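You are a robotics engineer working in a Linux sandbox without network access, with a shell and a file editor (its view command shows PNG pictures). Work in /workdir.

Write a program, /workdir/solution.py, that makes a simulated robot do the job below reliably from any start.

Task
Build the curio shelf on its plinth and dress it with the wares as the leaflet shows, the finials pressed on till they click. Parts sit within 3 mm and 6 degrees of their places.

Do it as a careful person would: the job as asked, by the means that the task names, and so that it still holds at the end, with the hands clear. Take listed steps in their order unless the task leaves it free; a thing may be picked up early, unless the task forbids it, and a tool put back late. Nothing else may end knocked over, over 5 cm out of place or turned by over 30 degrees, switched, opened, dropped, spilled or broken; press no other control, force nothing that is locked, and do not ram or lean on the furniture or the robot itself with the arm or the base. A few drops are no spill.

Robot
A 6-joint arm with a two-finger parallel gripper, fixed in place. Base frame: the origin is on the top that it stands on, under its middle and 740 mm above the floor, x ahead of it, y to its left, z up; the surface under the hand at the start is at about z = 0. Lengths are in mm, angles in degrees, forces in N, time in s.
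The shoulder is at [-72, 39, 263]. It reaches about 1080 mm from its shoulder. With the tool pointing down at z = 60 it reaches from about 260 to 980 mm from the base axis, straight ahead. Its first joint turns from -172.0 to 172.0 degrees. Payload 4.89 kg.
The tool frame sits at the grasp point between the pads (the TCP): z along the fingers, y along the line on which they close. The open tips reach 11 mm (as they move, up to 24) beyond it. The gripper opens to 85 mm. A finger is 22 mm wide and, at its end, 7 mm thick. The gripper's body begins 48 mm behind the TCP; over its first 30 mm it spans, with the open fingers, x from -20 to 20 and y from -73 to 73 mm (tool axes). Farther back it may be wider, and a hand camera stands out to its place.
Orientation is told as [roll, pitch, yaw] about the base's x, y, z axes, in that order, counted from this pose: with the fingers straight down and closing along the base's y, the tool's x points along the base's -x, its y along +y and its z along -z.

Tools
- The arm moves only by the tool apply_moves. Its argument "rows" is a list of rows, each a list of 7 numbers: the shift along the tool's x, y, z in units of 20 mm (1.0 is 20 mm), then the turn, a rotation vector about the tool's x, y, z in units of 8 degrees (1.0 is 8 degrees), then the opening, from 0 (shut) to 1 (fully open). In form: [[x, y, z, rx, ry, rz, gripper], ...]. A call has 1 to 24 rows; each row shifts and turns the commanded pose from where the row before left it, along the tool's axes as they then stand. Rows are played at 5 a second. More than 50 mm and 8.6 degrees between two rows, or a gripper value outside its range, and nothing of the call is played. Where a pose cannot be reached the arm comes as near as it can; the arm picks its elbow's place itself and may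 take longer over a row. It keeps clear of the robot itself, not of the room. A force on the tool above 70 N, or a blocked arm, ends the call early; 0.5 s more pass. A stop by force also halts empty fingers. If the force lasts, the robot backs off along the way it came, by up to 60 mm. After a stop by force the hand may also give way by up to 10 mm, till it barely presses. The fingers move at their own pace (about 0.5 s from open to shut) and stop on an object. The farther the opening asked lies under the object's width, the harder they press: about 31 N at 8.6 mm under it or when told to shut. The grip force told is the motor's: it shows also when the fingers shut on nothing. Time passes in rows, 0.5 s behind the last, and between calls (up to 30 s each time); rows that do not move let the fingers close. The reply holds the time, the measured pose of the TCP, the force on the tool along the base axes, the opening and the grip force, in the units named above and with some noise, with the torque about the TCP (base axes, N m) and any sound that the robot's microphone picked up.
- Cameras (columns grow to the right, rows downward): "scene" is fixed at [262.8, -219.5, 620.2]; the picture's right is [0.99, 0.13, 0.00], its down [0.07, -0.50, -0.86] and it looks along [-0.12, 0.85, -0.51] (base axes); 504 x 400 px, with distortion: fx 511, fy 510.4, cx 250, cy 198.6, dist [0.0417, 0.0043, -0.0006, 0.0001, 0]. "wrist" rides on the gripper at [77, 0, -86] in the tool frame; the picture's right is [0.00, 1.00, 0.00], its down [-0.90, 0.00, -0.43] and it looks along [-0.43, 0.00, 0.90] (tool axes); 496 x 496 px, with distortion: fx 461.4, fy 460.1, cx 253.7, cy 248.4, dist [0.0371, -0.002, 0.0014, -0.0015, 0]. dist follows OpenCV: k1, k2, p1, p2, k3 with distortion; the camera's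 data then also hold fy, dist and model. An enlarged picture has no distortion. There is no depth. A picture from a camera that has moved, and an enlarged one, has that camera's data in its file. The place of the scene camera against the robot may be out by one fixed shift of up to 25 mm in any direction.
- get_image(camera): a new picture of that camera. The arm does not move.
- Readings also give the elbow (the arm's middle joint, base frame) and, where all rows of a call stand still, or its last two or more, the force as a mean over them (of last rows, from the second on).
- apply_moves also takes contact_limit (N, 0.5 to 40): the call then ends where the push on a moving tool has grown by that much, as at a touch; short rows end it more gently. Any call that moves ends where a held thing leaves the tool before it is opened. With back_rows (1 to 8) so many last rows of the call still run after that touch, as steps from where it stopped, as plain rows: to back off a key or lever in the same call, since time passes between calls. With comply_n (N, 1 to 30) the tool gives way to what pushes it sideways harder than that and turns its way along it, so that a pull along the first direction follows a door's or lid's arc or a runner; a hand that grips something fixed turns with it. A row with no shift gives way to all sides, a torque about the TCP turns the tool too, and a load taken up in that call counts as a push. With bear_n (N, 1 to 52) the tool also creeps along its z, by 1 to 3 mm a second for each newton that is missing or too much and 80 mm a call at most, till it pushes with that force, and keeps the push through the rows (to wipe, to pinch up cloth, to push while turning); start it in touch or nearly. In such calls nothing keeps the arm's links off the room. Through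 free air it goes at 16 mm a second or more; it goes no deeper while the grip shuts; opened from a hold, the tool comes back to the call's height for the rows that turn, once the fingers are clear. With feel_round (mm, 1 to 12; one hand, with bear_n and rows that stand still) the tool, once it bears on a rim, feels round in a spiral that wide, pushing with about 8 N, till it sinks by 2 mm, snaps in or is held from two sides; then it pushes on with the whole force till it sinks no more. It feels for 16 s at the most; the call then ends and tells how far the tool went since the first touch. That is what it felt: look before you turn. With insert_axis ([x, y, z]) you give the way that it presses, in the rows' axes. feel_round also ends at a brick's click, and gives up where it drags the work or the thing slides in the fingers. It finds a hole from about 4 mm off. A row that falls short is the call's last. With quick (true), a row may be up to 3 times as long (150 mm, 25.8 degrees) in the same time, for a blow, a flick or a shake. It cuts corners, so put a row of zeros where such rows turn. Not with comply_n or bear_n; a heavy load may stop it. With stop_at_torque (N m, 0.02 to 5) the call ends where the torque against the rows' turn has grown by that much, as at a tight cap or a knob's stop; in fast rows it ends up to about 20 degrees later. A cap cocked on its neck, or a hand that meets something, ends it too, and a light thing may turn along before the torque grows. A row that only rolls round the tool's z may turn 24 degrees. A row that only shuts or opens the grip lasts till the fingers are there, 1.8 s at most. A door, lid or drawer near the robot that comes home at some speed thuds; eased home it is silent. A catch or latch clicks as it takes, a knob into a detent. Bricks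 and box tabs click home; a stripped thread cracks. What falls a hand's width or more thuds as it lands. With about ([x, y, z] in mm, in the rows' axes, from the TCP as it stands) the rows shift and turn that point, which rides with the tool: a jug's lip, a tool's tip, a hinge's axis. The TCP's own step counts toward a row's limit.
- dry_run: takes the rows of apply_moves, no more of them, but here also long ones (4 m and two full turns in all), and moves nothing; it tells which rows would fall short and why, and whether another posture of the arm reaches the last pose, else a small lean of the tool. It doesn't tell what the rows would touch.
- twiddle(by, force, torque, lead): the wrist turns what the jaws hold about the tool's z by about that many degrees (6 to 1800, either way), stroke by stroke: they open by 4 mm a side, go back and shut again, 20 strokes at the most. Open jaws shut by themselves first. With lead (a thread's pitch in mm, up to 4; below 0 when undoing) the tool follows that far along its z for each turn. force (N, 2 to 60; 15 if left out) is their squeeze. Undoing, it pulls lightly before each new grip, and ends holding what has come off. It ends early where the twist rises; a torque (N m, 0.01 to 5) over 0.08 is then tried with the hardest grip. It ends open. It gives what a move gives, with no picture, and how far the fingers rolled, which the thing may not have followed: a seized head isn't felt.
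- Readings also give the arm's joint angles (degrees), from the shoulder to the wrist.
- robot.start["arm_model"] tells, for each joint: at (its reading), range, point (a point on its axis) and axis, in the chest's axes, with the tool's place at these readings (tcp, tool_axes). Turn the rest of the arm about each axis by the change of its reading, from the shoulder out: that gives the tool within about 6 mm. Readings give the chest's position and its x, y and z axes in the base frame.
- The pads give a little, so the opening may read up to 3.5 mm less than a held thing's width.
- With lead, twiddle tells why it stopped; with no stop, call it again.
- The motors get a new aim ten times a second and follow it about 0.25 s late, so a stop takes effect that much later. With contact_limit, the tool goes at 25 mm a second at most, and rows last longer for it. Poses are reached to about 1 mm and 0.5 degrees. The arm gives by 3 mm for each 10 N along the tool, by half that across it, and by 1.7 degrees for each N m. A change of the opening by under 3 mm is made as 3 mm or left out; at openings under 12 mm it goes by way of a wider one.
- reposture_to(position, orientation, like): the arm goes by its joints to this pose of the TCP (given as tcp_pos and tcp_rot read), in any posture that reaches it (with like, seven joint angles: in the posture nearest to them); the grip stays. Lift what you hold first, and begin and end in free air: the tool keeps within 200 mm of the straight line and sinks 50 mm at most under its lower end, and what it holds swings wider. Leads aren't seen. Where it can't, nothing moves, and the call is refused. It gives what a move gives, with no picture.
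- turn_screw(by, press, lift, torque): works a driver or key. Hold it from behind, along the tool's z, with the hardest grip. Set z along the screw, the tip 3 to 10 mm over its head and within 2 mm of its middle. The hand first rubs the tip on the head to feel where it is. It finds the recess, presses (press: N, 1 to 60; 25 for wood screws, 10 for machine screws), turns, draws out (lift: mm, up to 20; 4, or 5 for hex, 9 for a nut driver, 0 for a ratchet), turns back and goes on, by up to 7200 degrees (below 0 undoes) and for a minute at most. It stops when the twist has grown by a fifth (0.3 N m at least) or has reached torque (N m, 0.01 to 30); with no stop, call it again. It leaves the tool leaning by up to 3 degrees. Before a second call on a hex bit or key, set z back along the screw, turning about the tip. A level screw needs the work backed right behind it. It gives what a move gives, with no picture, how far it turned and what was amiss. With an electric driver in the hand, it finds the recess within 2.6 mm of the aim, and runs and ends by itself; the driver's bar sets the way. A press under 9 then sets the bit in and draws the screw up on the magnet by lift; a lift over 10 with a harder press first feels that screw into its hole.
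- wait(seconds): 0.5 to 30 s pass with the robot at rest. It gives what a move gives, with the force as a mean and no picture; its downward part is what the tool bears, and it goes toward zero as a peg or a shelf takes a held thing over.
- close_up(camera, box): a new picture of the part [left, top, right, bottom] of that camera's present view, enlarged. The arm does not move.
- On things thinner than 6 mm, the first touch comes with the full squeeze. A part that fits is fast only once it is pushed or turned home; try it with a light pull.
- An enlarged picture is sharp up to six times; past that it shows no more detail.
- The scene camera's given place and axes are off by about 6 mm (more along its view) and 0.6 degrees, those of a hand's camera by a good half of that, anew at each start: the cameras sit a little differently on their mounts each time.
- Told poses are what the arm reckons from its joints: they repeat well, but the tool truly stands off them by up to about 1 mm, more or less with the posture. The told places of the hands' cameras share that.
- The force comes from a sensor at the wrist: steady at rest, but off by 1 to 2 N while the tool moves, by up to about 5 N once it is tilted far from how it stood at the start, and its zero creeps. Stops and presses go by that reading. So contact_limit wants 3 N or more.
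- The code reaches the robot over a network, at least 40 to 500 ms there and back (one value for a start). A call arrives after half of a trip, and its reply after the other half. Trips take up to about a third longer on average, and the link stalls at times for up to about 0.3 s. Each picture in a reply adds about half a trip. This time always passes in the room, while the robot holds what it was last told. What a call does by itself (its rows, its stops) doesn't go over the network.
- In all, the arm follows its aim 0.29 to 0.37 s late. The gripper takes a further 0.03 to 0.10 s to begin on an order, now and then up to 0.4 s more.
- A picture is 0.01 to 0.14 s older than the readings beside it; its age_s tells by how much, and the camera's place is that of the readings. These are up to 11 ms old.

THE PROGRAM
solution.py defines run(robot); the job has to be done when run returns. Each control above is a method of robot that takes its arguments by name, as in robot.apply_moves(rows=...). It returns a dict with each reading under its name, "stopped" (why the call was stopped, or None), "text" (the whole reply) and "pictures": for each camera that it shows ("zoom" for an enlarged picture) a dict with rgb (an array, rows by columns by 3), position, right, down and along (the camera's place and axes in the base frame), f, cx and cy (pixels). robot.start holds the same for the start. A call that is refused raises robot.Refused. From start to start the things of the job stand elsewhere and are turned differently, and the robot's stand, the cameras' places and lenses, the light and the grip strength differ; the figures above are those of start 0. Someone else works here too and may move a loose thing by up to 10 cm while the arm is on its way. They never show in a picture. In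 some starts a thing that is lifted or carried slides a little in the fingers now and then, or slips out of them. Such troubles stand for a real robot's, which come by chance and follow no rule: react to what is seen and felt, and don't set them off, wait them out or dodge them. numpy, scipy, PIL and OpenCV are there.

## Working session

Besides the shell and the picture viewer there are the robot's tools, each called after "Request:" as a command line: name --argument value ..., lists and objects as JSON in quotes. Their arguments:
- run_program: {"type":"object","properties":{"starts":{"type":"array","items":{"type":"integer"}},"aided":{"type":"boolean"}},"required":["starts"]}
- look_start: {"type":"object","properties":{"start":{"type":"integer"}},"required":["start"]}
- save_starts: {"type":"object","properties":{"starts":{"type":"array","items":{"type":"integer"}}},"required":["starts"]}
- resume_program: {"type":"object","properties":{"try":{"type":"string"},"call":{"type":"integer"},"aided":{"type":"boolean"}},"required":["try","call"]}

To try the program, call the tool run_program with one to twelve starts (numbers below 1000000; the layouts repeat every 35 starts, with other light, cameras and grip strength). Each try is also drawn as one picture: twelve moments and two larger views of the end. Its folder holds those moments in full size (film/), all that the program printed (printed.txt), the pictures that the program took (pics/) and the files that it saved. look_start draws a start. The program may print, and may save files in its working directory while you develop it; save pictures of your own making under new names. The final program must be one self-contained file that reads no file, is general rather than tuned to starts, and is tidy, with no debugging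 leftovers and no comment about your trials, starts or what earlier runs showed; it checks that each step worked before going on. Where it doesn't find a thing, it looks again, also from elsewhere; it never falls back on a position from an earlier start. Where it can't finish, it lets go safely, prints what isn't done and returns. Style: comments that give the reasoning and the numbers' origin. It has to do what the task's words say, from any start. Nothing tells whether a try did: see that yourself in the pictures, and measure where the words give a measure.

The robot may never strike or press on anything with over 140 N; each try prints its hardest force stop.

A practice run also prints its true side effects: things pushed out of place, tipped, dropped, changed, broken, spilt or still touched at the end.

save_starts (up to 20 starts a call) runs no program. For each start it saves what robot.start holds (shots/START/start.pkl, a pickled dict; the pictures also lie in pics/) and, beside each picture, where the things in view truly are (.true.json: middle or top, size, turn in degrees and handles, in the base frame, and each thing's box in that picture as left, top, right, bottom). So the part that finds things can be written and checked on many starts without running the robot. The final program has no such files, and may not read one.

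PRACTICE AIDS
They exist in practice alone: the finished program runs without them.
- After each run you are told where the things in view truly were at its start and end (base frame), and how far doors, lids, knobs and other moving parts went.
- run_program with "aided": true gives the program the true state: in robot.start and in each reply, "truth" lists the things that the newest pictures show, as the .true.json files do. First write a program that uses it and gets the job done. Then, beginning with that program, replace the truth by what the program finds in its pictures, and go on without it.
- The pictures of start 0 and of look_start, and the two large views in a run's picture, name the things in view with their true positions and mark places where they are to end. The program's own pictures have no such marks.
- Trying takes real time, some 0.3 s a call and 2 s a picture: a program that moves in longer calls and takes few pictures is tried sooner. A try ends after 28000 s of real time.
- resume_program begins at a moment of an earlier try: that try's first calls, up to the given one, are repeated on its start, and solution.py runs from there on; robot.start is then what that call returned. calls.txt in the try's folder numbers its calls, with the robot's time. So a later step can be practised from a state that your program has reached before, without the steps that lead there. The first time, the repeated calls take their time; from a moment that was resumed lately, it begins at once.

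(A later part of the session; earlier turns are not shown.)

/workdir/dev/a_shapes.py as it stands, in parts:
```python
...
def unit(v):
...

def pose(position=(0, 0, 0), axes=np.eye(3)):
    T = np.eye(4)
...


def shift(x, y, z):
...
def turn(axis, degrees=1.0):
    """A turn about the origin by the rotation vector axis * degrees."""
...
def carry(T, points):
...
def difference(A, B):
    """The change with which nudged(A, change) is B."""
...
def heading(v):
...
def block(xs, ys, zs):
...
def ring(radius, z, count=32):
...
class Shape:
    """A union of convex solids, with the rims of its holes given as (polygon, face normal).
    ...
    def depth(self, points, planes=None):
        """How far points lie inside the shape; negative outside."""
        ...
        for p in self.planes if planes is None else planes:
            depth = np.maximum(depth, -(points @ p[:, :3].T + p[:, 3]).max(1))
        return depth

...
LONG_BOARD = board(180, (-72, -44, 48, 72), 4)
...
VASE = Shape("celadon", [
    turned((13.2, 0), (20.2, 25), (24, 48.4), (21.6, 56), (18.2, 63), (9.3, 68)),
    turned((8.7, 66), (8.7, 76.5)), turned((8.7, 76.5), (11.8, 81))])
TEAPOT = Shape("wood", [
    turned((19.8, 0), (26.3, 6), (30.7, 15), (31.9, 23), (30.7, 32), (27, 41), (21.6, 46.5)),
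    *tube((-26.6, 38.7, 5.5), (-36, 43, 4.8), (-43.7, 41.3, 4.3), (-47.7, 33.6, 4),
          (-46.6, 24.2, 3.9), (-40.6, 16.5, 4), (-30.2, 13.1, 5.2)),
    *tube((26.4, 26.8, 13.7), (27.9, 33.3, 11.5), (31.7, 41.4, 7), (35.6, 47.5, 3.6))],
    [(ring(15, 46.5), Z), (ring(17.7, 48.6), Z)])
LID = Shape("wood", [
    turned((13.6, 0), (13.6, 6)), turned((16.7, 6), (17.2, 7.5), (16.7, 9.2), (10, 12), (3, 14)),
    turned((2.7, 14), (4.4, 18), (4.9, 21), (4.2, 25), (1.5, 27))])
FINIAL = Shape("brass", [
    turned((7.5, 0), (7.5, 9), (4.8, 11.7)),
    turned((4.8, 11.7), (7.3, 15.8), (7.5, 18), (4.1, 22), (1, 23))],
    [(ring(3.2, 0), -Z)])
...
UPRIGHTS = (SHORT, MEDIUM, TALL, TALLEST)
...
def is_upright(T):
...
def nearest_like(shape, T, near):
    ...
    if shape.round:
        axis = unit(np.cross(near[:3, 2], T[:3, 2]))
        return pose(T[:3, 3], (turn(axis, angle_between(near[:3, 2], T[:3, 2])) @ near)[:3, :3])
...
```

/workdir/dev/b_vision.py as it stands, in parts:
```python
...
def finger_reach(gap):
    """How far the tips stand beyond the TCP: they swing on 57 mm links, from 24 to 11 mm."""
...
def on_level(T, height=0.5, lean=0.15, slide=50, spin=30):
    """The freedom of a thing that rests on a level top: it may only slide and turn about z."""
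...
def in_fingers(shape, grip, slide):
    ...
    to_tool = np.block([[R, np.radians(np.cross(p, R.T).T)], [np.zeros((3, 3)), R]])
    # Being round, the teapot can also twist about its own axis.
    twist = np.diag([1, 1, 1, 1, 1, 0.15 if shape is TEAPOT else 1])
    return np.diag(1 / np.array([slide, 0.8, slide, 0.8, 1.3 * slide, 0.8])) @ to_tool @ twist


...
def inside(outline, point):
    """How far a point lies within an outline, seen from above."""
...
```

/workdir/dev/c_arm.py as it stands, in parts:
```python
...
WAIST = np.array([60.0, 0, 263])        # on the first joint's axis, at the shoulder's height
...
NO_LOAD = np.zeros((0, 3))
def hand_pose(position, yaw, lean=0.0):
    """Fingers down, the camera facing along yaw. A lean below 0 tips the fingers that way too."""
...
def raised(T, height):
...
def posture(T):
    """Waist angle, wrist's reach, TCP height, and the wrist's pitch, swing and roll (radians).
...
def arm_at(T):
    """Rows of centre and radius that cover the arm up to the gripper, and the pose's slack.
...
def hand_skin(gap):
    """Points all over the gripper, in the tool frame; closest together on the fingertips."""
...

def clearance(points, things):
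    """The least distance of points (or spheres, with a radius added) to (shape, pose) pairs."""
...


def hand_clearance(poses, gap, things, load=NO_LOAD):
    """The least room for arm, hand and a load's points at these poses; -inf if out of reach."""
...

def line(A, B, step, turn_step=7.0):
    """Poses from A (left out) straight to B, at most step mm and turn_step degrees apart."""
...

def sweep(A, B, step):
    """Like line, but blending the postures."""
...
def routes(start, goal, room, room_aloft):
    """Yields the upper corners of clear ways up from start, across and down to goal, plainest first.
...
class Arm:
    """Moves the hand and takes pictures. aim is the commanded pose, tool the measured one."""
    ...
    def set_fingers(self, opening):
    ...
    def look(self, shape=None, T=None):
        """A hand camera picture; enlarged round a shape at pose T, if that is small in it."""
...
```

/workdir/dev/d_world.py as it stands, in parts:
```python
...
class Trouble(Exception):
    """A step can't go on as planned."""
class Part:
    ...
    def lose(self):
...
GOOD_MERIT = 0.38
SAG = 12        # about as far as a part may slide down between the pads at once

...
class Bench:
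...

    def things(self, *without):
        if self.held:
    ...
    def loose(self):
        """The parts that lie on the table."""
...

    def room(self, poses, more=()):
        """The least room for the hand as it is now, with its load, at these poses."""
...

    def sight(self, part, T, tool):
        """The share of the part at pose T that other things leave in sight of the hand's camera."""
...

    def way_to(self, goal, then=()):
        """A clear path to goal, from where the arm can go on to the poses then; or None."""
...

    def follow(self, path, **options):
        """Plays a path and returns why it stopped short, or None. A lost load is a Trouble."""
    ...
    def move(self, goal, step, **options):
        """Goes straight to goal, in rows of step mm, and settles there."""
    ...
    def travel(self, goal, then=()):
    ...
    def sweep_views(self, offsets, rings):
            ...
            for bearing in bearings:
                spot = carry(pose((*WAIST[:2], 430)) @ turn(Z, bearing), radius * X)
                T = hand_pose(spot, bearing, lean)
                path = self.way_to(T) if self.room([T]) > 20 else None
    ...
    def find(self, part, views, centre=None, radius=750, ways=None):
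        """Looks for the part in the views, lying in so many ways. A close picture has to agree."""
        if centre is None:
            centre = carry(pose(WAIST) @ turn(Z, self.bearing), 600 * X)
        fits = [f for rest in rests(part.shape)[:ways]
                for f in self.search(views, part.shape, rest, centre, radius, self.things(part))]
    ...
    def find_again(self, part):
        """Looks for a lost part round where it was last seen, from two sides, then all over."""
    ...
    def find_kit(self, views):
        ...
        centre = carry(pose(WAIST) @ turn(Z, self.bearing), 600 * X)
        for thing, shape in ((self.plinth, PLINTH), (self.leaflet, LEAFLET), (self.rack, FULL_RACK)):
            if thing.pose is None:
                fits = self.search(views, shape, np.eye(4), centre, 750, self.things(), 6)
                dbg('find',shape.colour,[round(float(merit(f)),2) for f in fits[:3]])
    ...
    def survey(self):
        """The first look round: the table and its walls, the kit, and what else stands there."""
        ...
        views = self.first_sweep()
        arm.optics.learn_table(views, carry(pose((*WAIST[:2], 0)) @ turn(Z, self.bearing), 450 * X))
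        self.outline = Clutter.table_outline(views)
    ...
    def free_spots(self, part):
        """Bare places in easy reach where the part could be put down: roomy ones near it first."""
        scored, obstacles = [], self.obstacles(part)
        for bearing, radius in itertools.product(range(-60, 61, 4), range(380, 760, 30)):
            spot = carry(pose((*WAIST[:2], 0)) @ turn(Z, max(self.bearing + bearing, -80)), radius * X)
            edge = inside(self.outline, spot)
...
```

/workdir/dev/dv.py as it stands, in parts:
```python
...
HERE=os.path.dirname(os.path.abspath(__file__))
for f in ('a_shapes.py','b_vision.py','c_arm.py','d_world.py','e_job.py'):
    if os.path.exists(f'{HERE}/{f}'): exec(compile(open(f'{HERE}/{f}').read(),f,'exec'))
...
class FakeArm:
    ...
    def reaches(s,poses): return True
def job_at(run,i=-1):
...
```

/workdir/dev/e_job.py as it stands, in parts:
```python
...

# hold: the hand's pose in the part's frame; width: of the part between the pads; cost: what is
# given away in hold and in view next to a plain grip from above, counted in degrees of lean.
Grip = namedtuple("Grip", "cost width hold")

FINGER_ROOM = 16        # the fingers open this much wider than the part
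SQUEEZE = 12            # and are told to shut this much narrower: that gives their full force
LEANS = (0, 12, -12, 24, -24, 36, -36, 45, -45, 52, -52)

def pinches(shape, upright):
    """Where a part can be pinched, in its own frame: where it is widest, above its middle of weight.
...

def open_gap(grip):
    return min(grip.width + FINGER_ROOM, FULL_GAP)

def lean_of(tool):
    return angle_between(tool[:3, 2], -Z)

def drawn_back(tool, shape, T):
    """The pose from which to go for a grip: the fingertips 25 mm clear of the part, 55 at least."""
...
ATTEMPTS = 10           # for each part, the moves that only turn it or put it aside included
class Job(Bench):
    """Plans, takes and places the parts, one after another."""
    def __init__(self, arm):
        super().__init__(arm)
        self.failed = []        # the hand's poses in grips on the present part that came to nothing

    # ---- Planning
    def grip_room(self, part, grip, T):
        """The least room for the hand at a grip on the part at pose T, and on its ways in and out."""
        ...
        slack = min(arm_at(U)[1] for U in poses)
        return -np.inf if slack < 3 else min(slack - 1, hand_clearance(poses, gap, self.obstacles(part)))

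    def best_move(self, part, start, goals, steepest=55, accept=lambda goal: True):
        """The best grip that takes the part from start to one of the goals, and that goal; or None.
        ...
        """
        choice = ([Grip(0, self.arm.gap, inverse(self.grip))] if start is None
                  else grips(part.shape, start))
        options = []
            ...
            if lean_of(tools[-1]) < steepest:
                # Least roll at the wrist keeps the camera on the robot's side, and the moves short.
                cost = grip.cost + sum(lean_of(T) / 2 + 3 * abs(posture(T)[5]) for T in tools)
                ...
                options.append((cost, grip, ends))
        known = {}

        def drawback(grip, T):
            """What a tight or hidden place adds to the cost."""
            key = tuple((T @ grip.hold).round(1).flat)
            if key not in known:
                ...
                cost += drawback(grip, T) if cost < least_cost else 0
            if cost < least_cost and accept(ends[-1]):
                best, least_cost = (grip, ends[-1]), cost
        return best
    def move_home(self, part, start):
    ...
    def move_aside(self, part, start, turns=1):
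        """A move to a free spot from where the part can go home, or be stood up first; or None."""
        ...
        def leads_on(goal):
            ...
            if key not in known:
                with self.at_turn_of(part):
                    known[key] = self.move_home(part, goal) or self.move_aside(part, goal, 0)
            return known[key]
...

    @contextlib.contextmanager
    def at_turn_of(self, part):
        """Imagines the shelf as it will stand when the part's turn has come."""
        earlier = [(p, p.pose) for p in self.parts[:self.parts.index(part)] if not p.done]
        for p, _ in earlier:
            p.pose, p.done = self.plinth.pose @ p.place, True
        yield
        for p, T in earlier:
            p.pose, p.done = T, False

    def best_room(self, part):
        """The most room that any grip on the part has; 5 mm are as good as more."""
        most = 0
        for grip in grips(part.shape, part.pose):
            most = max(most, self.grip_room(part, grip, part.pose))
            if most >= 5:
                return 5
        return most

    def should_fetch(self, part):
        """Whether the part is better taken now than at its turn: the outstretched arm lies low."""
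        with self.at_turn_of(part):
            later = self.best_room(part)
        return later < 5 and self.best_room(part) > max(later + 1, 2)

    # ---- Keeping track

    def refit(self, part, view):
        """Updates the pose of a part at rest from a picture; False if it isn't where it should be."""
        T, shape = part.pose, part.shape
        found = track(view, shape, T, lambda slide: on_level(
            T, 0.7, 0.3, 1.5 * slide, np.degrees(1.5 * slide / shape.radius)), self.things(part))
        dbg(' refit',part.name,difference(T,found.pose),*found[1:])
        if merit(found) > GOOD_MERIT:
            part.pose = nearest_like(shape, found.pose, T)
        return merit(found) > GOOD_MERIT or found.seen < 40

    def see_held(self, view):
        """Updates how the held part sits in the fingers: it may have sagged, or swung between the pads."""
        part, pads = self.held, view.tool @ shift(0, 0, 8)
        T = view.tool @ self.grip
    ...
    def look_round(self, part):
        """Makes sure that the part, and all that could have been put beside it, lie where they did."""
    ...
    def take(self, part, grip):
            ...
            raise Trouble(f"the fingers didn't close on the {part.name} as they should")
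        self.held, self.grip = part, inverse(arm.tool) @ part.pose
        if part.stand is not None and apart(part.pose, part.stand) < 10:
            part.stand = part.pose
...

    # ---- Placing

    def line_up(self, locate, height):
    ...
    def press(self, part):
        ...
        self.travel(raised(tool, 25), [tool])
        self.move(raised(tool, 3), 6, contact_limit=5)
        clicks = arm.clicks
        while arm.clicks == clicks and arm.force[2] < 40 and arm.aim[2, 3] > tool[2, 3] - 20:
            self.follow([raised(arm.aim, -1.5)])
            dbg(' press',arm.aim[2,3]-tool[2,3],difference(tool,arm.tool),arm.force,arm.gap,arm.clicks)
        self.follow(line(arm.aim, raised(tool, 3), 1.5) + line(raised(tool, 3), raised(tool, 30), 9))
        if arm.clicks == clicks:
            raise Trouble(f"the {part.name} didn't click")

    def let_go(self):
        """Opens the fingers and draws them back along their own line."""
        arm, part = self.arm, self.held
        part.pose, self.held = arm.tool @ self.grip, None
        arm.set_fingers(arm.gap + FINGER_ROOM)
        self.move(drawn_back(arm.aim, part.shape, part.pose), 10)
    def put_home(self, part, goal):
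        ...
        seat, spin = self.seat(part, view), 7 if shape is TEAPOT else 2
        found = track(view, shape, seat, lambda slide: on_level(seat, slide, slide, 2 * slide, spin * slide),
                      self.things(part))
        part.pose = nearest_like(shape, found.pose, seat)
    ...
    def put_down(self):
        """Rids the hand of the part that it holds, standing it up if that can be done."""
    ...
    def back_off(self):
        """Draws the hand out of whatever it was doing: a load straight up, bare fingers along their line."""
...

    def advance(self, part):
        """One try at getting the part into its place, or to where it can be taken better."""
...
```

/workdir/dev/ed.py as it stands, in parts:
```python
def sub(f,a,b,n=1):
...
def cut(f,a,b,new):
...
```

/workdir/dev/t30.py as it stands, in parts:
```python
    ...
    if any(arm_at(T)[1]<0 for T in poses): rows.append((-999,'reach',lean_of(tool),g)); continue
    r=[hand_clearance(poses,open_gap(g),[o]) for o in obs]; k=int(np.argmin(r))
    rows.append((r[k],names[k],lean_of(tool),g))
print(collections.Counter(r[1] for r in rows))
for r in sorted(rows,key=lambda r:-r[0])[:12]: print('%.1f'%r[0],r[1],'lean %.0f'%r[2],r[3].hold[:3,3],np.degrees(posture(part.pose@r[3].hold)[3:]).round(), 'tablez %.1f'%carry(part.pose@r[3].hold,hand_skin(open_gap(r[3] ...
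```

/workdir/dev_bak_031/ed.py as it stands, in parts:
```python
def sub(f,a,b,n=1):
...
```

```bash
cd /workdir/dev; python3 - <<'E'
from ed import *
# ---------- world: helpers
sub('d_world.py','''    def things(self, *without):''','''    def point(self, radius, z=0, turned=0):
        """A point so far from the robot towards the work, or at a bearing turned from that."""
        return carry(shift(*WAIST[:2], z) @ turn(Z, self.bearing + turned), radius * X)

    def things(self, *without):''')
sub('d_world.py','''        if centre is None:
            centre = carry(pose(WAIST) @ turn(Z, self.bearing), 600 * X)
''','''        centre = self.point(600) if centre is None else centre
''')
sub('d_world.py','''        centre = carry(pose(WAIST) @ turn(Z, self.bearing), 600 * X)
        for thing''','''        for thing''')
sub('d_world.py',"np.eye(4), centre, 750, self.things(), 6)","np.eye(4), self.point(600), 750, self.things(), 6)")
sub('d_world.py',"carry(pose((*WAIST[:2], 0)) @ turn(Z, self.bearing), 450 * X))","self.point(450))")
sub('d_world.py','''                spot = carry(pose((*WAIST[:2], 430)) @ turn(Z, bearing), radius * X)
                T = hand_pose(spot, bearing, lean)''','''                T = hand_pose(self.point(radius, 430, bearing - self.bearing), bearing, lean)''')
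sub('d_world.py','''        for bearing, radius in itertools.product(range(-60, 61, 4), range(380, 760, 30)):
            spot = carry(pose((*WAIST[:2], 0)) @ turn(Z, max(self.bearing + bearing, -80)), radius * X)''','''        for turned, radius in itertools.product(range(-60, 61, 4), range(380, 760, 30)):
            spot = self.point(radius, 0, max(turned, -80 - self.bearing))''')
cut('d_world.py','    def way_to(','    def follow(','''    def clear_routes(self, start, goal, gap, load, obstacles):
        # Any loose part may have been moved since it was seen, so cross above the tallest of them.
        tallest = max((p.shape.high[2] for p in self.loose() if p.shape not in UPRIGHTS), default=10)
        aloft = obstacles + [(SHEET, shift(0, 0, tallest - 8))]

        def room_aloft(poses):
            """A load may sag in the fingers on the way."""
            sagged = [raised(T, -SAG) for T in poses[::2]] if len(load) else []
            return hand_clearance(poses + sagged, gap, aloft, load)
        return routes(start, goal, lambda poses: hand_clearance(poses, gap, obstacles, load), room_aloft)

    def has_way(self, T, gap, load, obstacles):
        """Whether a clear way leads from pose T to the free air high over the work."""
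        above = hand_pose(self.point(550, 430), self.bearing)
        return any(self.clear_routes(T, above, gap, load, obstacles))

    def way_to(self, goal, then=()):
        """A clear path to goal, from where the arm can go on to the poses then; or None."""
        start, step = self.arm.aim, 30 if self.held else 45
        for A, B in self.clear_routes(start, goal, *self.hand(), self.obstacles()):
            across = sweep(A, B, step)
            if self.arm.reaches([A, *across[::-(len(across) // 8 + 1)][::-1], goal, *then]):
                # The arm lags by a third of a second: a still row stops it cutting a corner.
                legs = line(start, A, step), across, line(B, goal, step)
                return [T for leg in legs for T in leg + leg[-1:]]
            dbg('dry run fails')
        return None

''')
cut('d_world.py','    def room(self','    def sight(','''    def hand(self):
        """The gap between the fingers, and points all over what they hold."""
        if self.held:
            return self.arm.gap, carry(self.grip, self.held.shape.skin)
        return self.arm.opening, NO_LOAD

    def room(self, poses):
        """The least room for the hand as it is now, with its load, at these poses."""
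        gap, load = self.hand()
        return hand_clearance(poses, gap, self.obstacles(), load)

''')
sub('d_world.py','''SAG = 12 ''','''SHEET = Shape("dark", [block((-1300, 1300), (-1300, 1300), (-100, 0))])
SAG = 12 ''')
sub('b_vision.py','''    # Being round, the teapot can also twist about its own axis.
    twist = np.diag([1, 1, 1, 1, 1, 0.15 if shape is TEAPOT else 1])
    return np.diag(1 / np.array([slide, 0.8, slide, 0.8, 1.3 * slide, 0.8])) @ to_tool @ twist''','''    # A bellied part can also roll sideways between the pads, and the teapot twist about its axis.
    roll = slide if shape in (VASE, TEAPOT, LID) else 0.8
    twist = np.diag([1, 1, 1, 1, 1, 0.15 if shape is TEAPOT else 1])
    return np.diag(1 / np.array([slide, 0.8, slide, roll, 1.3 * slide, 0.8])) @ to_tool @ twist''')

# ---------- grips
cut('e_job.py','def pinches(','def open_gap(','''def pinches(shape, T):
    """Where a part at pose T can be pinched: where it is widest, above its middle of weight.

    Each is a cost, a point and the line between the pads (in the part's frame), the part's width
    there, and how far up the pads the point should lie.
    """
    if shape in BOARDS:
        end = shape.high[0] - 13
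        return [(0.7 * abs(x), (x, 0, 5), Y, 58, 8) for x in (0, 20, -20, 40, -40, end, -end)]
    if shape in UPRIGHTS:
        return [(0, (0, 0, shape.high[2] - 22), Y, 58, 19)]
    if shape is TEAPOT:
        return [(0.3 * abs(a), (0, 0, 24), carry(turn(Z, a), Y), 63, 17) for a in (0, 18, -18, 35, -35)]
    height, width, inset = ((25.8, 48, 19) if shape in CUPS else (47.5, 47, 18) if shape is VASE else
                            (21, 10, 6) if shape is LID else (12 if is_upright(T) else 17, 15, 8))
    if is_spun(shape, T):
        return [(0, height * Z, across, width, inset) for across in ring(1, 0, 18)[:9]]
    lengthwise = [(20, FINIAL.middle, Z, 23, 6)] if shape is FINIAL else []
    return [(0, height * Z, unit(np.cross(T[2, :3], Z)), width, inset)] + lengthwise


def grips(shape, T):
    """The grips from above on a part at pose T."""
    # The fingertips keep 1.5 mm above the table, or above the lid's dome.
    floor = carry(T, shape.corners)[:, 2].min() + (13.5 if shape is LID and is_upright(T) else 1.5)
    for cost, point, across, width, inset in pinches(shape, T):
        point, across = carry(T, point), T[:3, :3] @ across
        for side, lean in itertools.product((90, -90), LEANS if abs(across[2]) < 0.15 else ()):
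            # Where that is too low, the point is taken nearer to the pad's lowest corner.
            sin, cos = np.sin(np.radians(lean)), np.cos(np.radians(lean))
            share = min(1, (point[2] - floor) / (inset * cos + 11 * abs(sin)))
            aside = 11 * (1 - share) * np.sign(lean)
            tool = (hand_pose(point, heading(across) + side, lean)
                    @ shift(aside, 0, share * inset - finger_reach(width)))
            grip = Grip(cost, width, inverse(T) @ tool)
            if clearance(hand_skin(open_gap(grip)), [(shape, inverse(grip.hold))]) > 0.5:
                yield grip


def touches(shape, T):
    """Poses in which the shut fingertips rest on a flat part at pose T, the plainest first."""
    body = carry(T, shape.solids[0])
    up = max(np.vstack([T[:3, :3].T, -T[:3, :3].T]), key=lambda normal: normal[2])
    face = body[np.argsort(body @ up)[4:]]
    points = {tuple((0.4 * (a + b) + 0.2 * face.mean(0)).round(1)) for a in face for b in face}
    tools = [hand_pose(point, yaw, lean) @ shift(11 * np.sign(lean), 0, -finger_reach(0))
             for point in points for yaw in range(0, 360, 30) for lean in LEANS[:9]]
    return sorted(tools, key=lambda U: awkwardness(U) + 0.2 * np.linalg.norm(U[:3, 3] - face.mean(0)))


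''')
sub('e_job.py','''def drawn_back(''','''def awkwardness(tool):
    """Least roll at the wrist keeps the camera on the robot's side, and the moves short."""
    return lean_of(tool) / 2 + 3 * abs(posture(tool)[5])


def drawn_back(''')
cut('e_job.py','''                # Least roll at the wrist''','''        known = {}

        def drawback''','''                tries = sum(np.linalg.norm(difference(T, tools[0])) < 22 for T in self.tried)
                if tries < 3:
                    options.append((grip.cost + sum(map(awkwardness, tools)) + 40 * tries, grip, ends))
''')
sub('e_job.py','''            if cost < least_cost and accept(ends[-1]):
                best''','''            if cost < least_cost and all(self.grip_has_ways(part, grip, T) for T in ends) and accept(ends[-1]):
                best''')
sub('e_job.py','self.failed','self.tried',0)
sub('e_job.py',"self.tried = []        # the hand's poses in grips on the present part that came to nothing","self.tried = []     # the hand's poses in the grips taken so far on the present part")
sub('e_job.py','''    def best_move(self''','''    def grip_has_ways(self, part, grip, T):
        """Whether the hand can come and go at a grip on the part at pose T, with and without it."""
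        tool, obstacles = T @ grip.hold, self.obstacles(part)
        load = carry(inverse(grip.hold), part.shape.skin)
        return (self.has_way(raised(tool, 30), grip.width, load, obstacles) and self.has_way(
            drawn_back(tool, part.shape, T), open_gap(grip), NO_LOAD, obstacles + [(part.shape, T)]))

    def best_move(self''')
cut('e_job.py','    @contextlib.contextmanager','    # ---- Keeping track','''    @contextlib.contextmanager
    def imagining(self, placed=(), gone=()):
        """Plans as if some parts were in their places already, and others out of the way."""
        before = [(p, p.pose, p.done) for p in (*placed, *gone)]
        for p in placed:
            p.pose, p.done = self.plinth.pose @ p.place, True
        for p in gone:
            p.pose = None
        yield
        for p, T, done in before:
            p.pose, p.done = T, done

    def ahead_of(self, part):
        return [p for p in self.parts[:self.parts.index(part)] if not p.done]

    def best_room(self, part, T):
        """The most room that any grip has on the part at pose T; 5 mm are as good as more."""
        most = 0
        for grip in grips(part.shape, T):
            room = min(5, self.grip_room(part, grip, T))
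            if room > max(most, 2) and self.grip_has_ways(part, grip, T):
                most = room
                if most == 5:
                    break
        return most

    def best_slide(self, part):
        """How to slide a flat part to where it can be taken: a pose of the hand and a shift; or None."""
        shape, obstacles = part.shape, self.obstacles(part)
        if shape not in BOARDS + UPRIGHTS or part not in self.loose():
            return None

        def has_room(poses):
            return (min(arm_at(T)[1] for T in poses) > 4
                    and hand_clearance(poses, 0, obstacles) > 5)
        tools = [T for T in touches(shape, part.pose) if has_room([T, raised(T, 30)])
                 and clearance(carry(T, hand_skin(0)), [(shape, part.pose)]) > -1]
        skin = carry(part.pose, shape.skin)
        least = min(clearance(skin, obstacles), 6) - 1
        for length, way in itertools.product((40, 70, 100, 140, 190), ring(1, 0, 18) if tools else ()):
            by = length * way
            goal = shift(*by) @ part.pose
            if (inside(self.outline, goal[:3, 3]) > 40
                    and all(clearance(skin + s, obstacles) > least for s in np.linspace(0, by, 20))
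                    and self.best_room(part, goal) == 5):
                for T in tools:
                    ends = [raised(U, 30) for U in (T, shift(*by) @ T)]
                    if (has_room(line(T, shift(*by) @ T, 15) + ends)
                            and all(self.has_way(U, 0, NO_LOAD, obstacles) for U in ends)):
                        return T, by
        return None

    def blockers(self, part):
        """The one or two loose neighbours without which the part could be taken or slid."""
        skin = carry(part.pose, part.shape.skin)
        near = sorted((p for p in self.loose() if p is not part),
                      key=lambda p: cdist(skin, carry(p.pose, p.shape.skin)).min())[:3]
        for gone in itertools.chain(*(itertools.combinations(near, count) for count in (1, 2))):
            with self.imagining(gone=gone):
                freed = self.best_room(part, part.pose) or self.best_slide(part)
            if freed:
                return gone
        return ()

    def next_step(self, part):
        """What is to be done for the part now, as a function to call; or None."""
        room = self.best_room(part, part.pose)
        if self.ahead_of(part):
            # The outstretched arm lies low, so the shelf may come to stand between it and a far part.
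            with self.imagining(self.ahead_of(part)):
                later = self.best_room(part, part.pose)
            if later and later > room - 1:
                return None
        elif move := self.move_home(part, part.pose):
            return functools.partial(self.bring, part, *move, self.put_home)
        if move := self.move_aside(part, part.pose):
            return functools.partial(self.bring, part, *move, self.put_aside)
        if room < 5 and (slide := self.best_slide(part)):
            return functools.partial(self.slide, part, *slide)
        for other in () if room else self.blockers(part):
            if move := self.move_aside(other, other.pose):
                return functools.partial(self.bring, other, *move, self.put_aside)
        return None

''')
sub('e_job.py','with self.at_turn_of(part):\n                    known','with self.imagining(self.ahead_of(part)):\n                    known')
sub('e_job.py','''    # ---- Placing
''','''    def slide(self, part, tool, by):
        """Draws a flat part over the table with the fingertips: rubber holds wood better than wood does."""
        arm, touch = self.arm, inverse(part.pose) @ tool
        dbg('== slide',part.name,part.pose[:3,3],by,np.degrees(posture(tool)[3:]).round())
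        arm.set_fingers(0)
        self.travel(raised(tool, 30), [tool, shift(*by) @ tool])
        if not self.refit(part, arm.look()):
            part.lose()
            raise Trouble(f"the {part.name} isn't where it was")
        tool, height = part.pose @ touch, 3
        if self.move(raised(tool, height), 5, contact_limit=5):
            raise Trouble(f"the fingers met something on their way to the {part.name}")
        rest = arm.force
        for T in [tool] * 5 + line(tool, shift(*by) @ tool, 5):
            push = arm.force - rest
            dbg('  slide',height,(arm.tool-tool)[:3,3],push)
            height += np.clip(0.2 * (push[2] - 7), -2, 1)       # 7 N; the arm gives 0.3 mm for each
            if np.hypot(*push[:2]) > 10 or self.follow([raised(T, height)]):
                break
        part.pose = shift(*(arm.tool - tool)[:2, 3], 0) @ part.pose
        self.move(raised(arm.aim, 30 - height), 5)

    # ---- Placing
''')
cut('e_job.py','''        self.move(raised(tool, 3), 6, contact_limit=5)
        clicks''','    def let_go','''        self.move(raised(tool, 3), 6, contact_limit=5)
        fingertip, clicks = carry(inverse(tool), top), arm.clicks
        for _ in range(2):
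            while arm.clicks == clicks and arm.force[2] < 44 and arm.aim[2, 3] > tool[2, 3] - 25:
                # The arm gives sideways too, which would cant the finial: keep over the pin.
                stray = (top - carry(arm.tool, fingertip))[:2]
                self.follow([shift(*0.6 * stray, -1.5) @ arm.aim])
                dbg(' press',arm.aim[2,3]-tool[2,3],stray,arm.force,arm.gap,arm.clicks)
            self.follow(line(arm.aim, raised(tool, 3), 1.5))
        self.move(raised(tool, 30), 9)
        if arm.clicks == clicks:
            raise Trouble(f"the {part.name} didn't click")

''')
sub('e_job.py','''lambda slide: on_level(seat, slide, slide, 2 * slide, spin * slide),
                      self.things(part))''','''lambda slide: on_level(seat, slide, slide, 2 * slide, spin * slide),
                      self.things(part), [seat @ turn(axis, 9) for axis in (X, -X, Y, -Y)])''')
cut('e_job.py','    def advance(self',None,'''    def bring(self, part, grip, goal, put):
        dbg('==',part.name,put.__name__,part.pose[:3,3],goal[:3,3],np.degrees(posture(part.pose@grip.hold)[3:]).round(),np.degrees(posture(goal@grip.hold)[3:]).round())
        self.take(part, grip)
        put(part, goal)

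    def advance(self, part):
        """One try at getting the part into its place, or to where it can be taken better."""
        if self.held:
            self.put_down()
        if part in self.loose():
            self.look_round(part)
        for lost in self.parts:
            if lost.pose is None:
                self.find_again(lost)
        step = self.next_step(part)
        if step:
            step()
        elif not self.ahead_of(part):
            raise Trouble(f"there is no way to take the {part.name}")

    def work_on(self, part, finished, attempts):
        """Tries so often at most to get on with the part, till finished() is true."""
        self.tried = []
        for _ in range(attempts):
            if finished():
                break
            dbgsnap(self)
            try:
                self.advance(part)
            except Trouble as trouble:
                dbg('TROUBLE',trouble)
                print(f"Trying again: {trouble}.")
                with contextlib.suppress(Trouble):
                    self.back_off()
        return finished()

    def build(self):
        for part in self.parts:
            if part.done: continue
            for later in self.loose():
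                self.work_on(later, lambda: later is part or not (
                    self.held or later.pose is None or self.next_step(later)), 5)
            if not self.work_on(part, lambda: part.done, ATTEMPTS):
                raise Trouble(f"the {part.name} couldn't be put in its place")


def run(robot):
    job = Job(Arm(robot))
    job.survey()
    job.build()
''')
E
cat > t33.py <<'E'
"""offline: play the plan through without the robot"""
from dv import *
def dbg(*a): pass
def dbgsnap(j): pass
def simulate(j):
    out=[]
    def bring(part,grip,goal,put):
        home=put==j.put_home
        if not home: out.append('%s aside(r%.0f,lean%.0f)'%(part.name,np.hypot(*(part.pose[:3,3]-WAIST)[:2]),lean_of(part.pose@grip.hold)))
        part.pose=goal; part.done=home
    def slide(part,T,by): out.append('%s slide%.0f(r%.0f,lean%.0f)'%(part.name,np.linalg.norm(by),np.hypot(*(part.pose[:3,3]-WAIST)[:2]),lean_of(T))); part.pose=shift(*by)@part.pose
    j.bring,j.slide=bring,slide; j.look_round=lambda p:None; j.back_off=lambda:None
    def fa(p): raise Trouble(p.name+' UNSEEN')
    j.find_again=fa
    import io
    global ATTEMPTS; ATTEMPTS=4
    try:
        with contextlib.redirect_stdout(io.StringIO()): j.build()
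    except Trouble as t: out.append('FAIL '+str(t))
    return out
if __name__=='__main__':
  for run in sys.argv[1:]:
    j=job_at(run,0); t=time.time(); out=simulate(j)
    print(run,'%.0fs'%(time.time()-t),out,flush=True)
E
export OMP_NUM_THREADS=1 OPENBLAS_NUM_THREADS=1; (timeout 550 python3 t33.py 032_start6 032_start9 032_start14 031_start2 &  timeout 550 python3 t33.py 032_start11 032_start12 032_start13 032_start7; wait)
```

```text
(no output)
```

```bash
cd /workdir/dev; export OMP_NUM_THREADS=1 OPENBLAS_NUM_THREADS=1; cat > t39.py <<'E'
from dv import *
import cProfile,pstats
j=job_at('032_start7',0)
def go():
    for p in j.loose():
        t=time.time(); r=j.best_room(p,p.pose); print(p.name,r,'%.2f'%(time.time()-t),flush=True)
cProfile.run('go()','/tmp/p'); pstats.Stats('/tmp/p').sort_stats('cumtime').print_stats(18)
E
timeout 300 python3 t39.py | cut -c1-150
```

```text
red cup 5 0.87
vase 5 0.90
long board 5 1.15
white cup 5 0.82
short board 2.9464383098572853 3.04
blue cup 5 0.91
top board 5 0.92
left finial 5 2.46
right finial 5 0.95
teapot 5 1.10
lid 5 0.99
Thu Dec 24 16:02:44 2026    /tmp/p

         4855810 function calls (4853088 primitive calls) in 14.119 seconds

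   Ordered by: cumulative time
   List reduced from 202 to 18 due to restriction <18>

   ncalls  tottime  percall  cumtime  percall filename:lineno(function)
        1    0.000    0.000   14.119   14.119 {built-in method builtins.exec}
        1    0.000    0.000   14.119   14.119 <string>:1(<module>)
        1    0.000    0.000   14.119   14.119 /workdir/dev/t39.py:4(go)
       11    0.001    0.000   14.118    1.283 e_job.py:199(best_room)
       12    0.000    0.000   13.167    1.097 e_job.py:114(grip_has_ways)
       24    0.000    0.000   12.957    0.540 d_world.py:187(has_way)
       48    0.005    0.000   12.951    0.270 c_arm.py:151(routes)
       24    0.000    0.000   12.951    0.540 {built-in method builtins.any}
      208    0.020    0.000   12.463    0.060 c_arm.py:113(hand_clearance)
       80    0.002    0.000   11.154    0.139 d_world.py:181(room_aloft)
      662    2.272    0.003   11.140    0.017 c_arm.py:101(clearance)
    94970    7.188    0.000    7.188    0.000 {method 'reduce' of 'numpy.ufunc' objects}
    13088    0.007    0.000    7.111    0.001 {method 'max' of 'numpy.ndarray' objects}
    21106    1.606    0.000    1.614    0.000 a_shapes.py:46(carry)
     5219    0.198    0.000    1.367    0.000 c_arm.py:56(arm_at)
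       80    0.007    0.000    0.897    0.011 c_arm.py:131(sweep)
       96    0.000    0.000    0.827    0.009 d_world.py:185(<lambda>)
```

```bash
cd /workdir/dev; export OMP_NUM_THREADS=1 OPENBLAS_NUM_THREADS=1; python3 - <<'E'
from ed import *
sub('a_shapes.py',"-(points @ p[:, :3].T + p[:, 3]).max(1))","-(p[:, :3] @ points.T + p[:, 3:]).max(0))")
cut('c_arm.py','def clearance(','def line(','''def box_distances(points, shape, T):
    """Points in the frame of a shape at pose T, and how far at least they are from it."""
    local = T[:3, :3].T @ (points.T - T[:3, 3:])
    return local.T, np.maximum(shape.low[:, None] - local, local - shape.high[:, None]).max(0)


def clearance(points, things, least=40.0):
    """The least distance of points (or spheres, with a radius added) to (shape, pose) pairs."""
    radii = points[:, 3] if points.shape[1] > 3 else np.zeros(len(points))
    for shape, T in things:
        local, distances = box_distances(points[:, :3], shape, T)
        near = distances < radii + least
        if near.any():
            least = min(least, (-shape.depth(local[near]) - radii[near]).min())
    return least


def hand_clearance(poses, gap, things, load=NO_LOAD):
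    """The least room, up to 25 mm, for arm, hand and a load's points; -inf if out of reach."""
    spheres, slacks = zip(*map(arm_at, poses))
    if min(slacks) < 0:
        return -np.inf
    # The arm's outline is known less well than the hand's, so it keeps 8 mm more.
    least = clearance(np.vstack(spheres) + (0, 0, 0, 8), things, 25.0)
    skin, poses = np.vstack([hand_skin(round(gap)), load]), np.array(poses)
    # Only what comes near a ball round the skin needs the test point by point.
    for piece in (skin[skin[:, 2] > -45], skin[skin[:, 2] <= -45]):
        middle = (piece.min(0) + piece.max(0)) / 2
        radius, middles = cdist([middle], piece).max(), (poses @ (*middle, 1))[:, :3]
        for thing in things:
            near = poses[box_distances(middles, *thing)[1] < radius + least]
            if len(near):
                least = clearance(np.vstack([carry(T, piece) for T in near]), [thing], least)
    return least


''')
E
timeout 300 python3 t39.py | cut -c1-150; python3 -c "
from dv import *
print(len(hand_skin(74)),len(LONG_BOARD.skin),len(VASE.skin),[len(p) for p in VASE.planes])"
```

```text
red cup 5 0.22
vase 5 0.26
long board 5 0.24
white cup 5 0.18
short board 2.9464383098574274 0.74
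blue cup 5 0.20
top board 5 0.19
left finial 5 0.57
right finial 5 0.18
teapot 5 0.26
lid 5 0.24
Thu Dec 24 16:03:11 2026    /tmp/p

         4640829 function calls (4638107 primitive calls) in 3.280 seconds

   Ordered by: cumulative time
   List reduced from 203 to 18 due to restriction <18>

   ncalls  tottime  percall  cumtime  percall filename:lineno(function)
        1    0.000    0.000    3.280    3.280 {built-in method builtins.exec}
        1    0.000    0.000    3.280    3.280 <string>:1(<module>)
        1    0.000    0.000    3.280    3.280 /workdir/dev/t39.py:4(go)
       11    0.001    0.000    3.280    0.298 e_job.py:199(best_room)
       12    0.000    0.000    2.729    0.227 e_job.py:114(grip_has_ways)
       24    0.000    0.000    2.519    0.105 d_world.py:187(has_way)
       48    0.002    0.000    2.514    0.052 c_arm.py:164(routes)
       24    0.000    0.000    2.514    0.105 {built-in method builtins.any}
      208    0.050    0.000    1.700    0.008 c_arm.py:118(hand_clearance)
     5219    0.195    0.000    1.351    0.000 c_arm.py:56(arm_at)
       80    0.001    0.000    1.283    0.016 d_world.py:181(room_aloft)
       80    0.006    0.000    0.881    0.011 c_arm.py:144(sweep)
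     4580    0.080    0.000    0.571    0.000 c_arm.py:44(from_posture)
     5539    0.088    0.000    0.542    0.000 c_arm.py:30(posture)
      152    0.114    0.001    0.435    0.003 a_shapes.py:112(surface_points)
      243    0.001    0.000    0.376    0.002 e_job.py:105(grip_room)


1802 414 233 [162, 34, 34]
```

```bash
cd /workdir/dev; export OMP_NUM_THREADS=1 OPENBLAS_NUM_THREADS=1; python3 - <<'E'
from ed import *
sub('a_shapes.py','def pose(position','''def cross(u, v):
    """As np.cross for two single vectors, and many times as fast."""
    return np.array([u[1] * v[2] - u[2] * v[1], u[2] * v[0] - u[0] * v[2], u[0] * v[1] - u[1] * v[0]])


def pose(position''')
sub('c_arm.py','np.cross','cross',0)
sub('a_shapes.py','unit(np.cross(near','unit(cross(near')
sub('e_job.py','np.cross','cross',0)
cut('e_job.py','''        room = self.best_room(part, part.pose)
        if self.ahead_of''','''        for other in () if room''','''        if self.ahead_of(part):
            # The outstretched arm lies low, so the shelf may come to stand between it and a far part.
            with self.imagining(self.ahead_of(part)):
                later = self.best_room(part, part.pose)
            if later == 5 or later and later > self.best_room(part, part.pose) - 1:
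                return None
        elif move := self.move_home(part, part.pose):
            return functools.partial(self.bring, part, *move, self.put_home)
        if move := self.move_aside(part, part.pose):
            return functools.partial(self.bring, part, *move, self.put_aside)
        room = self.best_room(part, part.pose)
        if room < 5 and (slide := self.best_slide(part)):
            return functools.partial(self.slide, part, *slide)
''')
E
(timeout 280 python3 t33.py 032_start7 032_start6 032_start9 &  timeout 280 python3 t33.py 032_start13 032_start11 032_start12 ; wait)
```

```text
032_start13 47s ['left finial aside(r975,lean24)', 'left finial aside(r590,lean52)', 'right finial aside(r708,lean45)']
032_start7 48s ['short board aside(r1006,lean36)', 'left finial aside(r911,lean12)', 'left finial aside(r560,lean45)', 'right finial aside(r895,lean0)', 'right finial aside(r560,lean45)']
032_start6 67s ['short board slide40(r967,lean12)', 'short board aside(r936,lean36)', 'left finial aside(r873,lean0)', 'left finial aside(r380,lean45)', 'right finial aside(r989,lean52)']
032_start9 53s ['short board slide140(r985,lean24)', 'left finial aside(r811,lean0)', 'left finial aside(r380,lean36)', 'right finial aside(r872,lean0)', 'right finial aside(r380,lean52)']
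032_start11 219s ['short board slide70(r987,lean24)', 'left finial aside(r878,lean0)', 'left finial aside(r530,lean36)', "FAIL the right finial couldn't be put in its place"]
```

```bash
cd /workdir/dev; export OMP_NUM_THREADS=1 OPENBLAS_NUM_THREADS=1; cat > t40.py <<'E'
from dv import *
j=job_at(sys.argv[1],0); part=[p for p in j.parts if p.name==sys.argv[2]][0]
def tm(n,f):
    t=time.time(); r=f(); print(n,r,'%.1fs'%(time.time()-t),flush=True); return r
with j.imagining(j.ahead_of(part)): tm('later',lambda:j.best_room(part,part.pose))
tm('now',lambda:j.best_room(part,part.pose))
tm('aside',lambda:bool(j.move_aside(part,part.pose)))
tm('slide',lambda:bool(j.best_slide(part)))
b=tm('blockers',lambda:j.blockers(part))
for o in b: print(o.name); tm('aside',lambda:bool(j.move_aside(o,o.pose))); print(j.free_spots(o))
E
(timeout 280 python3 t40.py 032_start11 "right finial" > /tmp/a.txt &  timeout 280 python3 t40.py 032_start12 "short board" > /tmp/b.txt; wait); cat /tmp/a.txt /tmp/b.txt; python3 t30.py 032_start11 0 "right finial" | head -8
```

```text
later 0 0.2s
now 0 0.2s
aside False 1.4s
slide False 0.0s
blockers () 1.1s
later 0 0.1s
now 0 0.1s
aside False 0.4s
slide True 1.6s
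blockers (<dv.Part object at 0x7fe504592820>,) 1.7s
right finial
aside True 6.2s
[array([ 531.01, -243.01,    0.  ]), array([ 300.02, -404.09,    0.  ]), array([ 610.99, -284.27,    0.  ]), array([ 316.4 , -319.93,    0.  ]), array([ 125.99, -374.23,    0.  ])]
[ 334.04 -609.35    7.52] 62.67239596838712 leaflet [ 484.45 -561.97    0.02] -94.662479334496 outline [[-110.0, -1025.0], [685.0, -1025.0], [685.0, 100.0], [-110.0, 100.0]]
Counter({'plinth': 37, 'leaflet': 3, 'tall upright': 2, 'left medium upright': 2})
0.9 plinth lean 12 [-19.5   -1.17  11.5 ] [ -8.  81. 131.] tablez 2.8
0.9 plinth lean 12 [-19.5   -1.17  11.5 ] [ -8.  81. -49.] tablez 2.8
0.1 plinth lean 0 [-17.73  -0.    11.5 ] [  0.  90. -46.] tablez 2.9
0.1 plinth lean 0 [-17.73  -0.    11.5 ] [  0.  90. 134.] tablez 2.9
-0.4 plinth lean 24 [-20.16  -4.19  11.5 ] [-15.  71. -51.] tablez 2.8
-0.4 plinth lean 24 [-20.16  -4.19  11.5 ] [-15.  71. 129.] tablez 2.8
```

```bash
cd /workdir/dev; export OMP_NUM_THREADS=1 OPENBLAS_NUM_THREADS=1; python3 - <<'E'
from ed import *
sub('e_job.py','''# hold: the hand's pose in the part's frame; width: of the part between the pads; cost: what is
# given away in hold and in view next to a plain grip from above, counted in degrees of lean.
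Grip = namedtuple("Grip", "cost width hold")

FINGER_ROOM = 16        # the fingers open this much wider than the part
''','''# hold: the hand's pose in the part's frame; width: of the part between the pads; gap: of the open
# fingers; cost: what is given away next to a plain grip from above, counted in degrees of lean.
Grip = namedtuple("Grip", "cost width gap hold")

FINGER_ROOM = 16        # the fingers open this much wider than the part, half of it in tight spots
''')
sub('e_job.py','''            grip = Grip(cost, width, inverse(T) @ tool)
            if clearance(hand_skin(open_gap(grip)), [(shape, inverse(grip.hold))]) > 0.5:
                yield grip
''','''            for extra, gap in ((0, width + FINGER_ROOM), (15, width + FINGER_ROOM // 2)):
                if clearance(hand_skin(gap), [(shape, inverse(tool) @ T)], 1) > 0.5:
                    yield Grip(cost + extra, width, gap, inverse(T) @ tool)
''')
cut('e_job.py','def open_gap','def lean_of','')
sub('e_job.py','open_gap(grip)','grip.gap',0)
sub('e_job.py','''        tool, gap = T @ grip.hold, grip.gap
        if carry(tool, hand_skin(gap))''','''        tool = T @ grip.hold
        if carry(tool, hand_skin(grip.gap))''')
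sub('e_job.py','hand_clearance(poses, gap, self.obstacles(part)))','hand_clearance(poses, grip.gap, self.obstacles(part)))')
sub('e_job.py','''        choice = ([Grip(0, self.arm.gap, inverse(self.grip))] if start is None
                  else grips(part.shape, start))''','''        choice = ([self.taken._replace(cost=0, hold=inverse(self.grip))] if start is None
                  else grips(part.shape, start))''')
sub('e_job.py','''        self.held, self.grip = part, inverse(arm.tool) @ part.pose
''','''        self.held, self.grip, self.taken = part, inverse(arm.tool) @ part.pose, grip
''')
sub('e_job.py','''        super().__init__(arm)
''','''        super().__init__(arm)
        self.taken = None   # the grip last taken
''')
sub('e_job.py',"arm.set_fingers(arm.gap + FINGER_ROOM)","arm.set_fingers(self.taken.gap)")
sub('e_job.py',"key = tuple((T @ grip.hold).round(1).flat)","key = grip.gap, *(T @ grip.hold).round(1).flat")
sub('t30.py','open_gap(g)','g.gap'); sub('t30.py','open_gap(r[3])','r[3].gap')
E
(timeout 400 python3 t33.py 032_start11 032_start14 032_start3 &  timeout 400 python3 t33.py 032_start12 031_start2 032_start10; wait)
```

```text
032_start12 58s ['short board slide40(r973,lean12)', 'short board aside(r966,lean36)', 'left finial aside(r677,lean36)', 'right finial aside(r876,lean0)', 'right finial aside(r380,lean36)']
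032_start11 211s ['right finial aside(r668,lean0)', 'short board slide70(r987,lean24)', 'left finial aside(r878,lean0)', 'left finial aside(r380,lean45)', 'right finial aside(r560,lean36)']
031_start2 221s ['left finial aside(r1009,lean36)', 'left finial aside(r530,lean36)', "FAIL the right finial couldn't be put in its place"]
032_start10 46s ['left finial aside(r774,lean0)', 'left finial aside(r680,lean45)', 'right finial aside(r931,lean12)', 'right finial aside(r680,lean36)']
032_start14 155s ['left finial aside(r574,lean36)', 'right finial aside(r672,lean12)', 'right finial aside(r470,lean36)']
```

```bash
cd /workdir/dev; export OMP_NUM_THREADS=1 OPENBLAS_NUM_THREADS=1; python3 t30.py 031_start2 0 "right finial" | head -14; python3 top.py 0 031_start2; cat > t41.py <<'E'
from t33 import *
import cProfile,pstats
j=job_at(sys.argv[1],0)
cProfile.run('simulate(j)','/tmp/p'); pstats.Stats('/tmp/p').sort_stats('cumtime').print_stats(28)
E
timeout 500 python3 t41.py 032_start14 | cut -c1-130 | tail -32
```

```text
[ 543.33 -866.78    7.56] -36.835769564125926 leaflet [ 493.06 -582.88    0.02] -89.92436344269458 outline [[-120.0, -1035.0], [685.0, -1035.0], [685.0, 100.0], [-120.0, 100.0]]
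Counter({'reach': 72, 'leaflet': 16})
-11.5 leaflet lean 24 [-20.38  -0.    20.16] [-22.  80. -22.] tablez 1.8
-11.5 leaflet lean 24 [-20.38  -0.    20.16] [-22.  80. 158.] tablez 1.8
-12.2 leaflet lean 36 [-19.87  -0.    24.14] [-33.  75. -21.] tablez 1.8
-12.2 leaflet lean 24 [-20.38  -0.    20.16] [-22.  80. -22.] tablez 2.3
-12.2 leaflet lean 24 [-20.38  -0.    20.16] [-22.  80. 158.] tablez 2.3
-13.2 leaflet lean 52 [-17.43  -0.    29.33] [-49.  69. -18.] tablez -8.0
-13.3 leaflet lean 36 [-19.87  -0.    24.14] [-33.  75. 159.] tablez 1.8
-13.5 leaflet lean 45 [-18.73  -0.    27.13] [-42.  72. -19.] tablez 1.7
-14.3 leaflet lean 36 [-19.87  -0.    24.14] [-33.  75. -21.] tablez 2.2
-14.3 leaflet lean 36 [-19.87  -0.    24.14] [-33.  75. 159.] tablez 2.2
-14.5 leaflet lean 45 [-18.73  -0.    27.13] [-42.  72. -19.] tablez 2.1
-15.1 leaflet lean 52 [-17.43  -0.    29.33] [-49.  69. -18.] tablez -8.0

   ncalls  tottime  percall  cumtime  percall filename:lineno(function)
        1    0.000    0.000  226.710  226.710 {built-in method builtins.exec}
        1    0.000    0.000  226.710  226.710 <string>:1(<module>)
        1    0.000    0.000  226.710  226.710 /workdir/dev/t33.py:5(simulate)
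        1    0.000    0.000  226.710  226.710 e_job.py:600(build)
      137    0.000    0.000  226.707    1.655 e_job.py:584(work_on)
      238    0.002    0.000  226.703    0.953 e_job.py:245(next_step)
      424    0.005    0.000  187.503    0.442 e_job.py:111(grip_has_ways)
      805    0.006    0.000  187.235    0.233 d_world.py:187(has_way)
     1567    0.226    0.000  187.073    0.119 c_arm.py:164(routes)
      805    0.001    0.000  187.071    0.232 {built-in method builtins.any}
       20    0.000    0.000  175.662    8.783 e_job.py:569(advance)
    57/28    0.372    0.007  175.124    6.254 e_job.py:118(best_move)
      8/3    0.001    0.000  161.603   53.868 e_job.py:163(move_aside)
3017/2519    0.003    0.000  157.678    0.063 {built-in method builtins.all}
      200    0.001    0.000  154.816    0.774 e_job.py:147(<genexpr>)
      8/7    0.000    0.000  151.780   21.683 e_job.py:169(leads_on)
    20411    3.278    0.000  137.573    0.007 c_arm.py:118(hand_clearance)
   558700   22.853    0.000  117.275    0.000 c_arm.py:56(arm_at)
    11564    0.109    0.000  114.193    0.010 d_world.py:181(room_aloft)
    11564    0.808    0.000   62.659    0.005 c_arm.py:144(sweep)
      240    0.000    0.000   51.045    0.213 e_job.py:604(<lambda>)
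      218    0.013    0.000   51.036    0.234 e_job.py:196(best_room)
   588947    1.435    0.000   41.276    0.000 a_shapes.py:64(difference)
   588947    7.443    0.000   29.140    0.000 a_shapes.py:55(turn_vector)
     9256    0.063    0.000   26.868    0.003 e_job.py:102(grip_room)
   722596    9.995    0.000   21.871    0.000 c_arm.py:30(posture)
       28    0.004    0.000   20.769    0.742 e_job.py:151(move_home)
```

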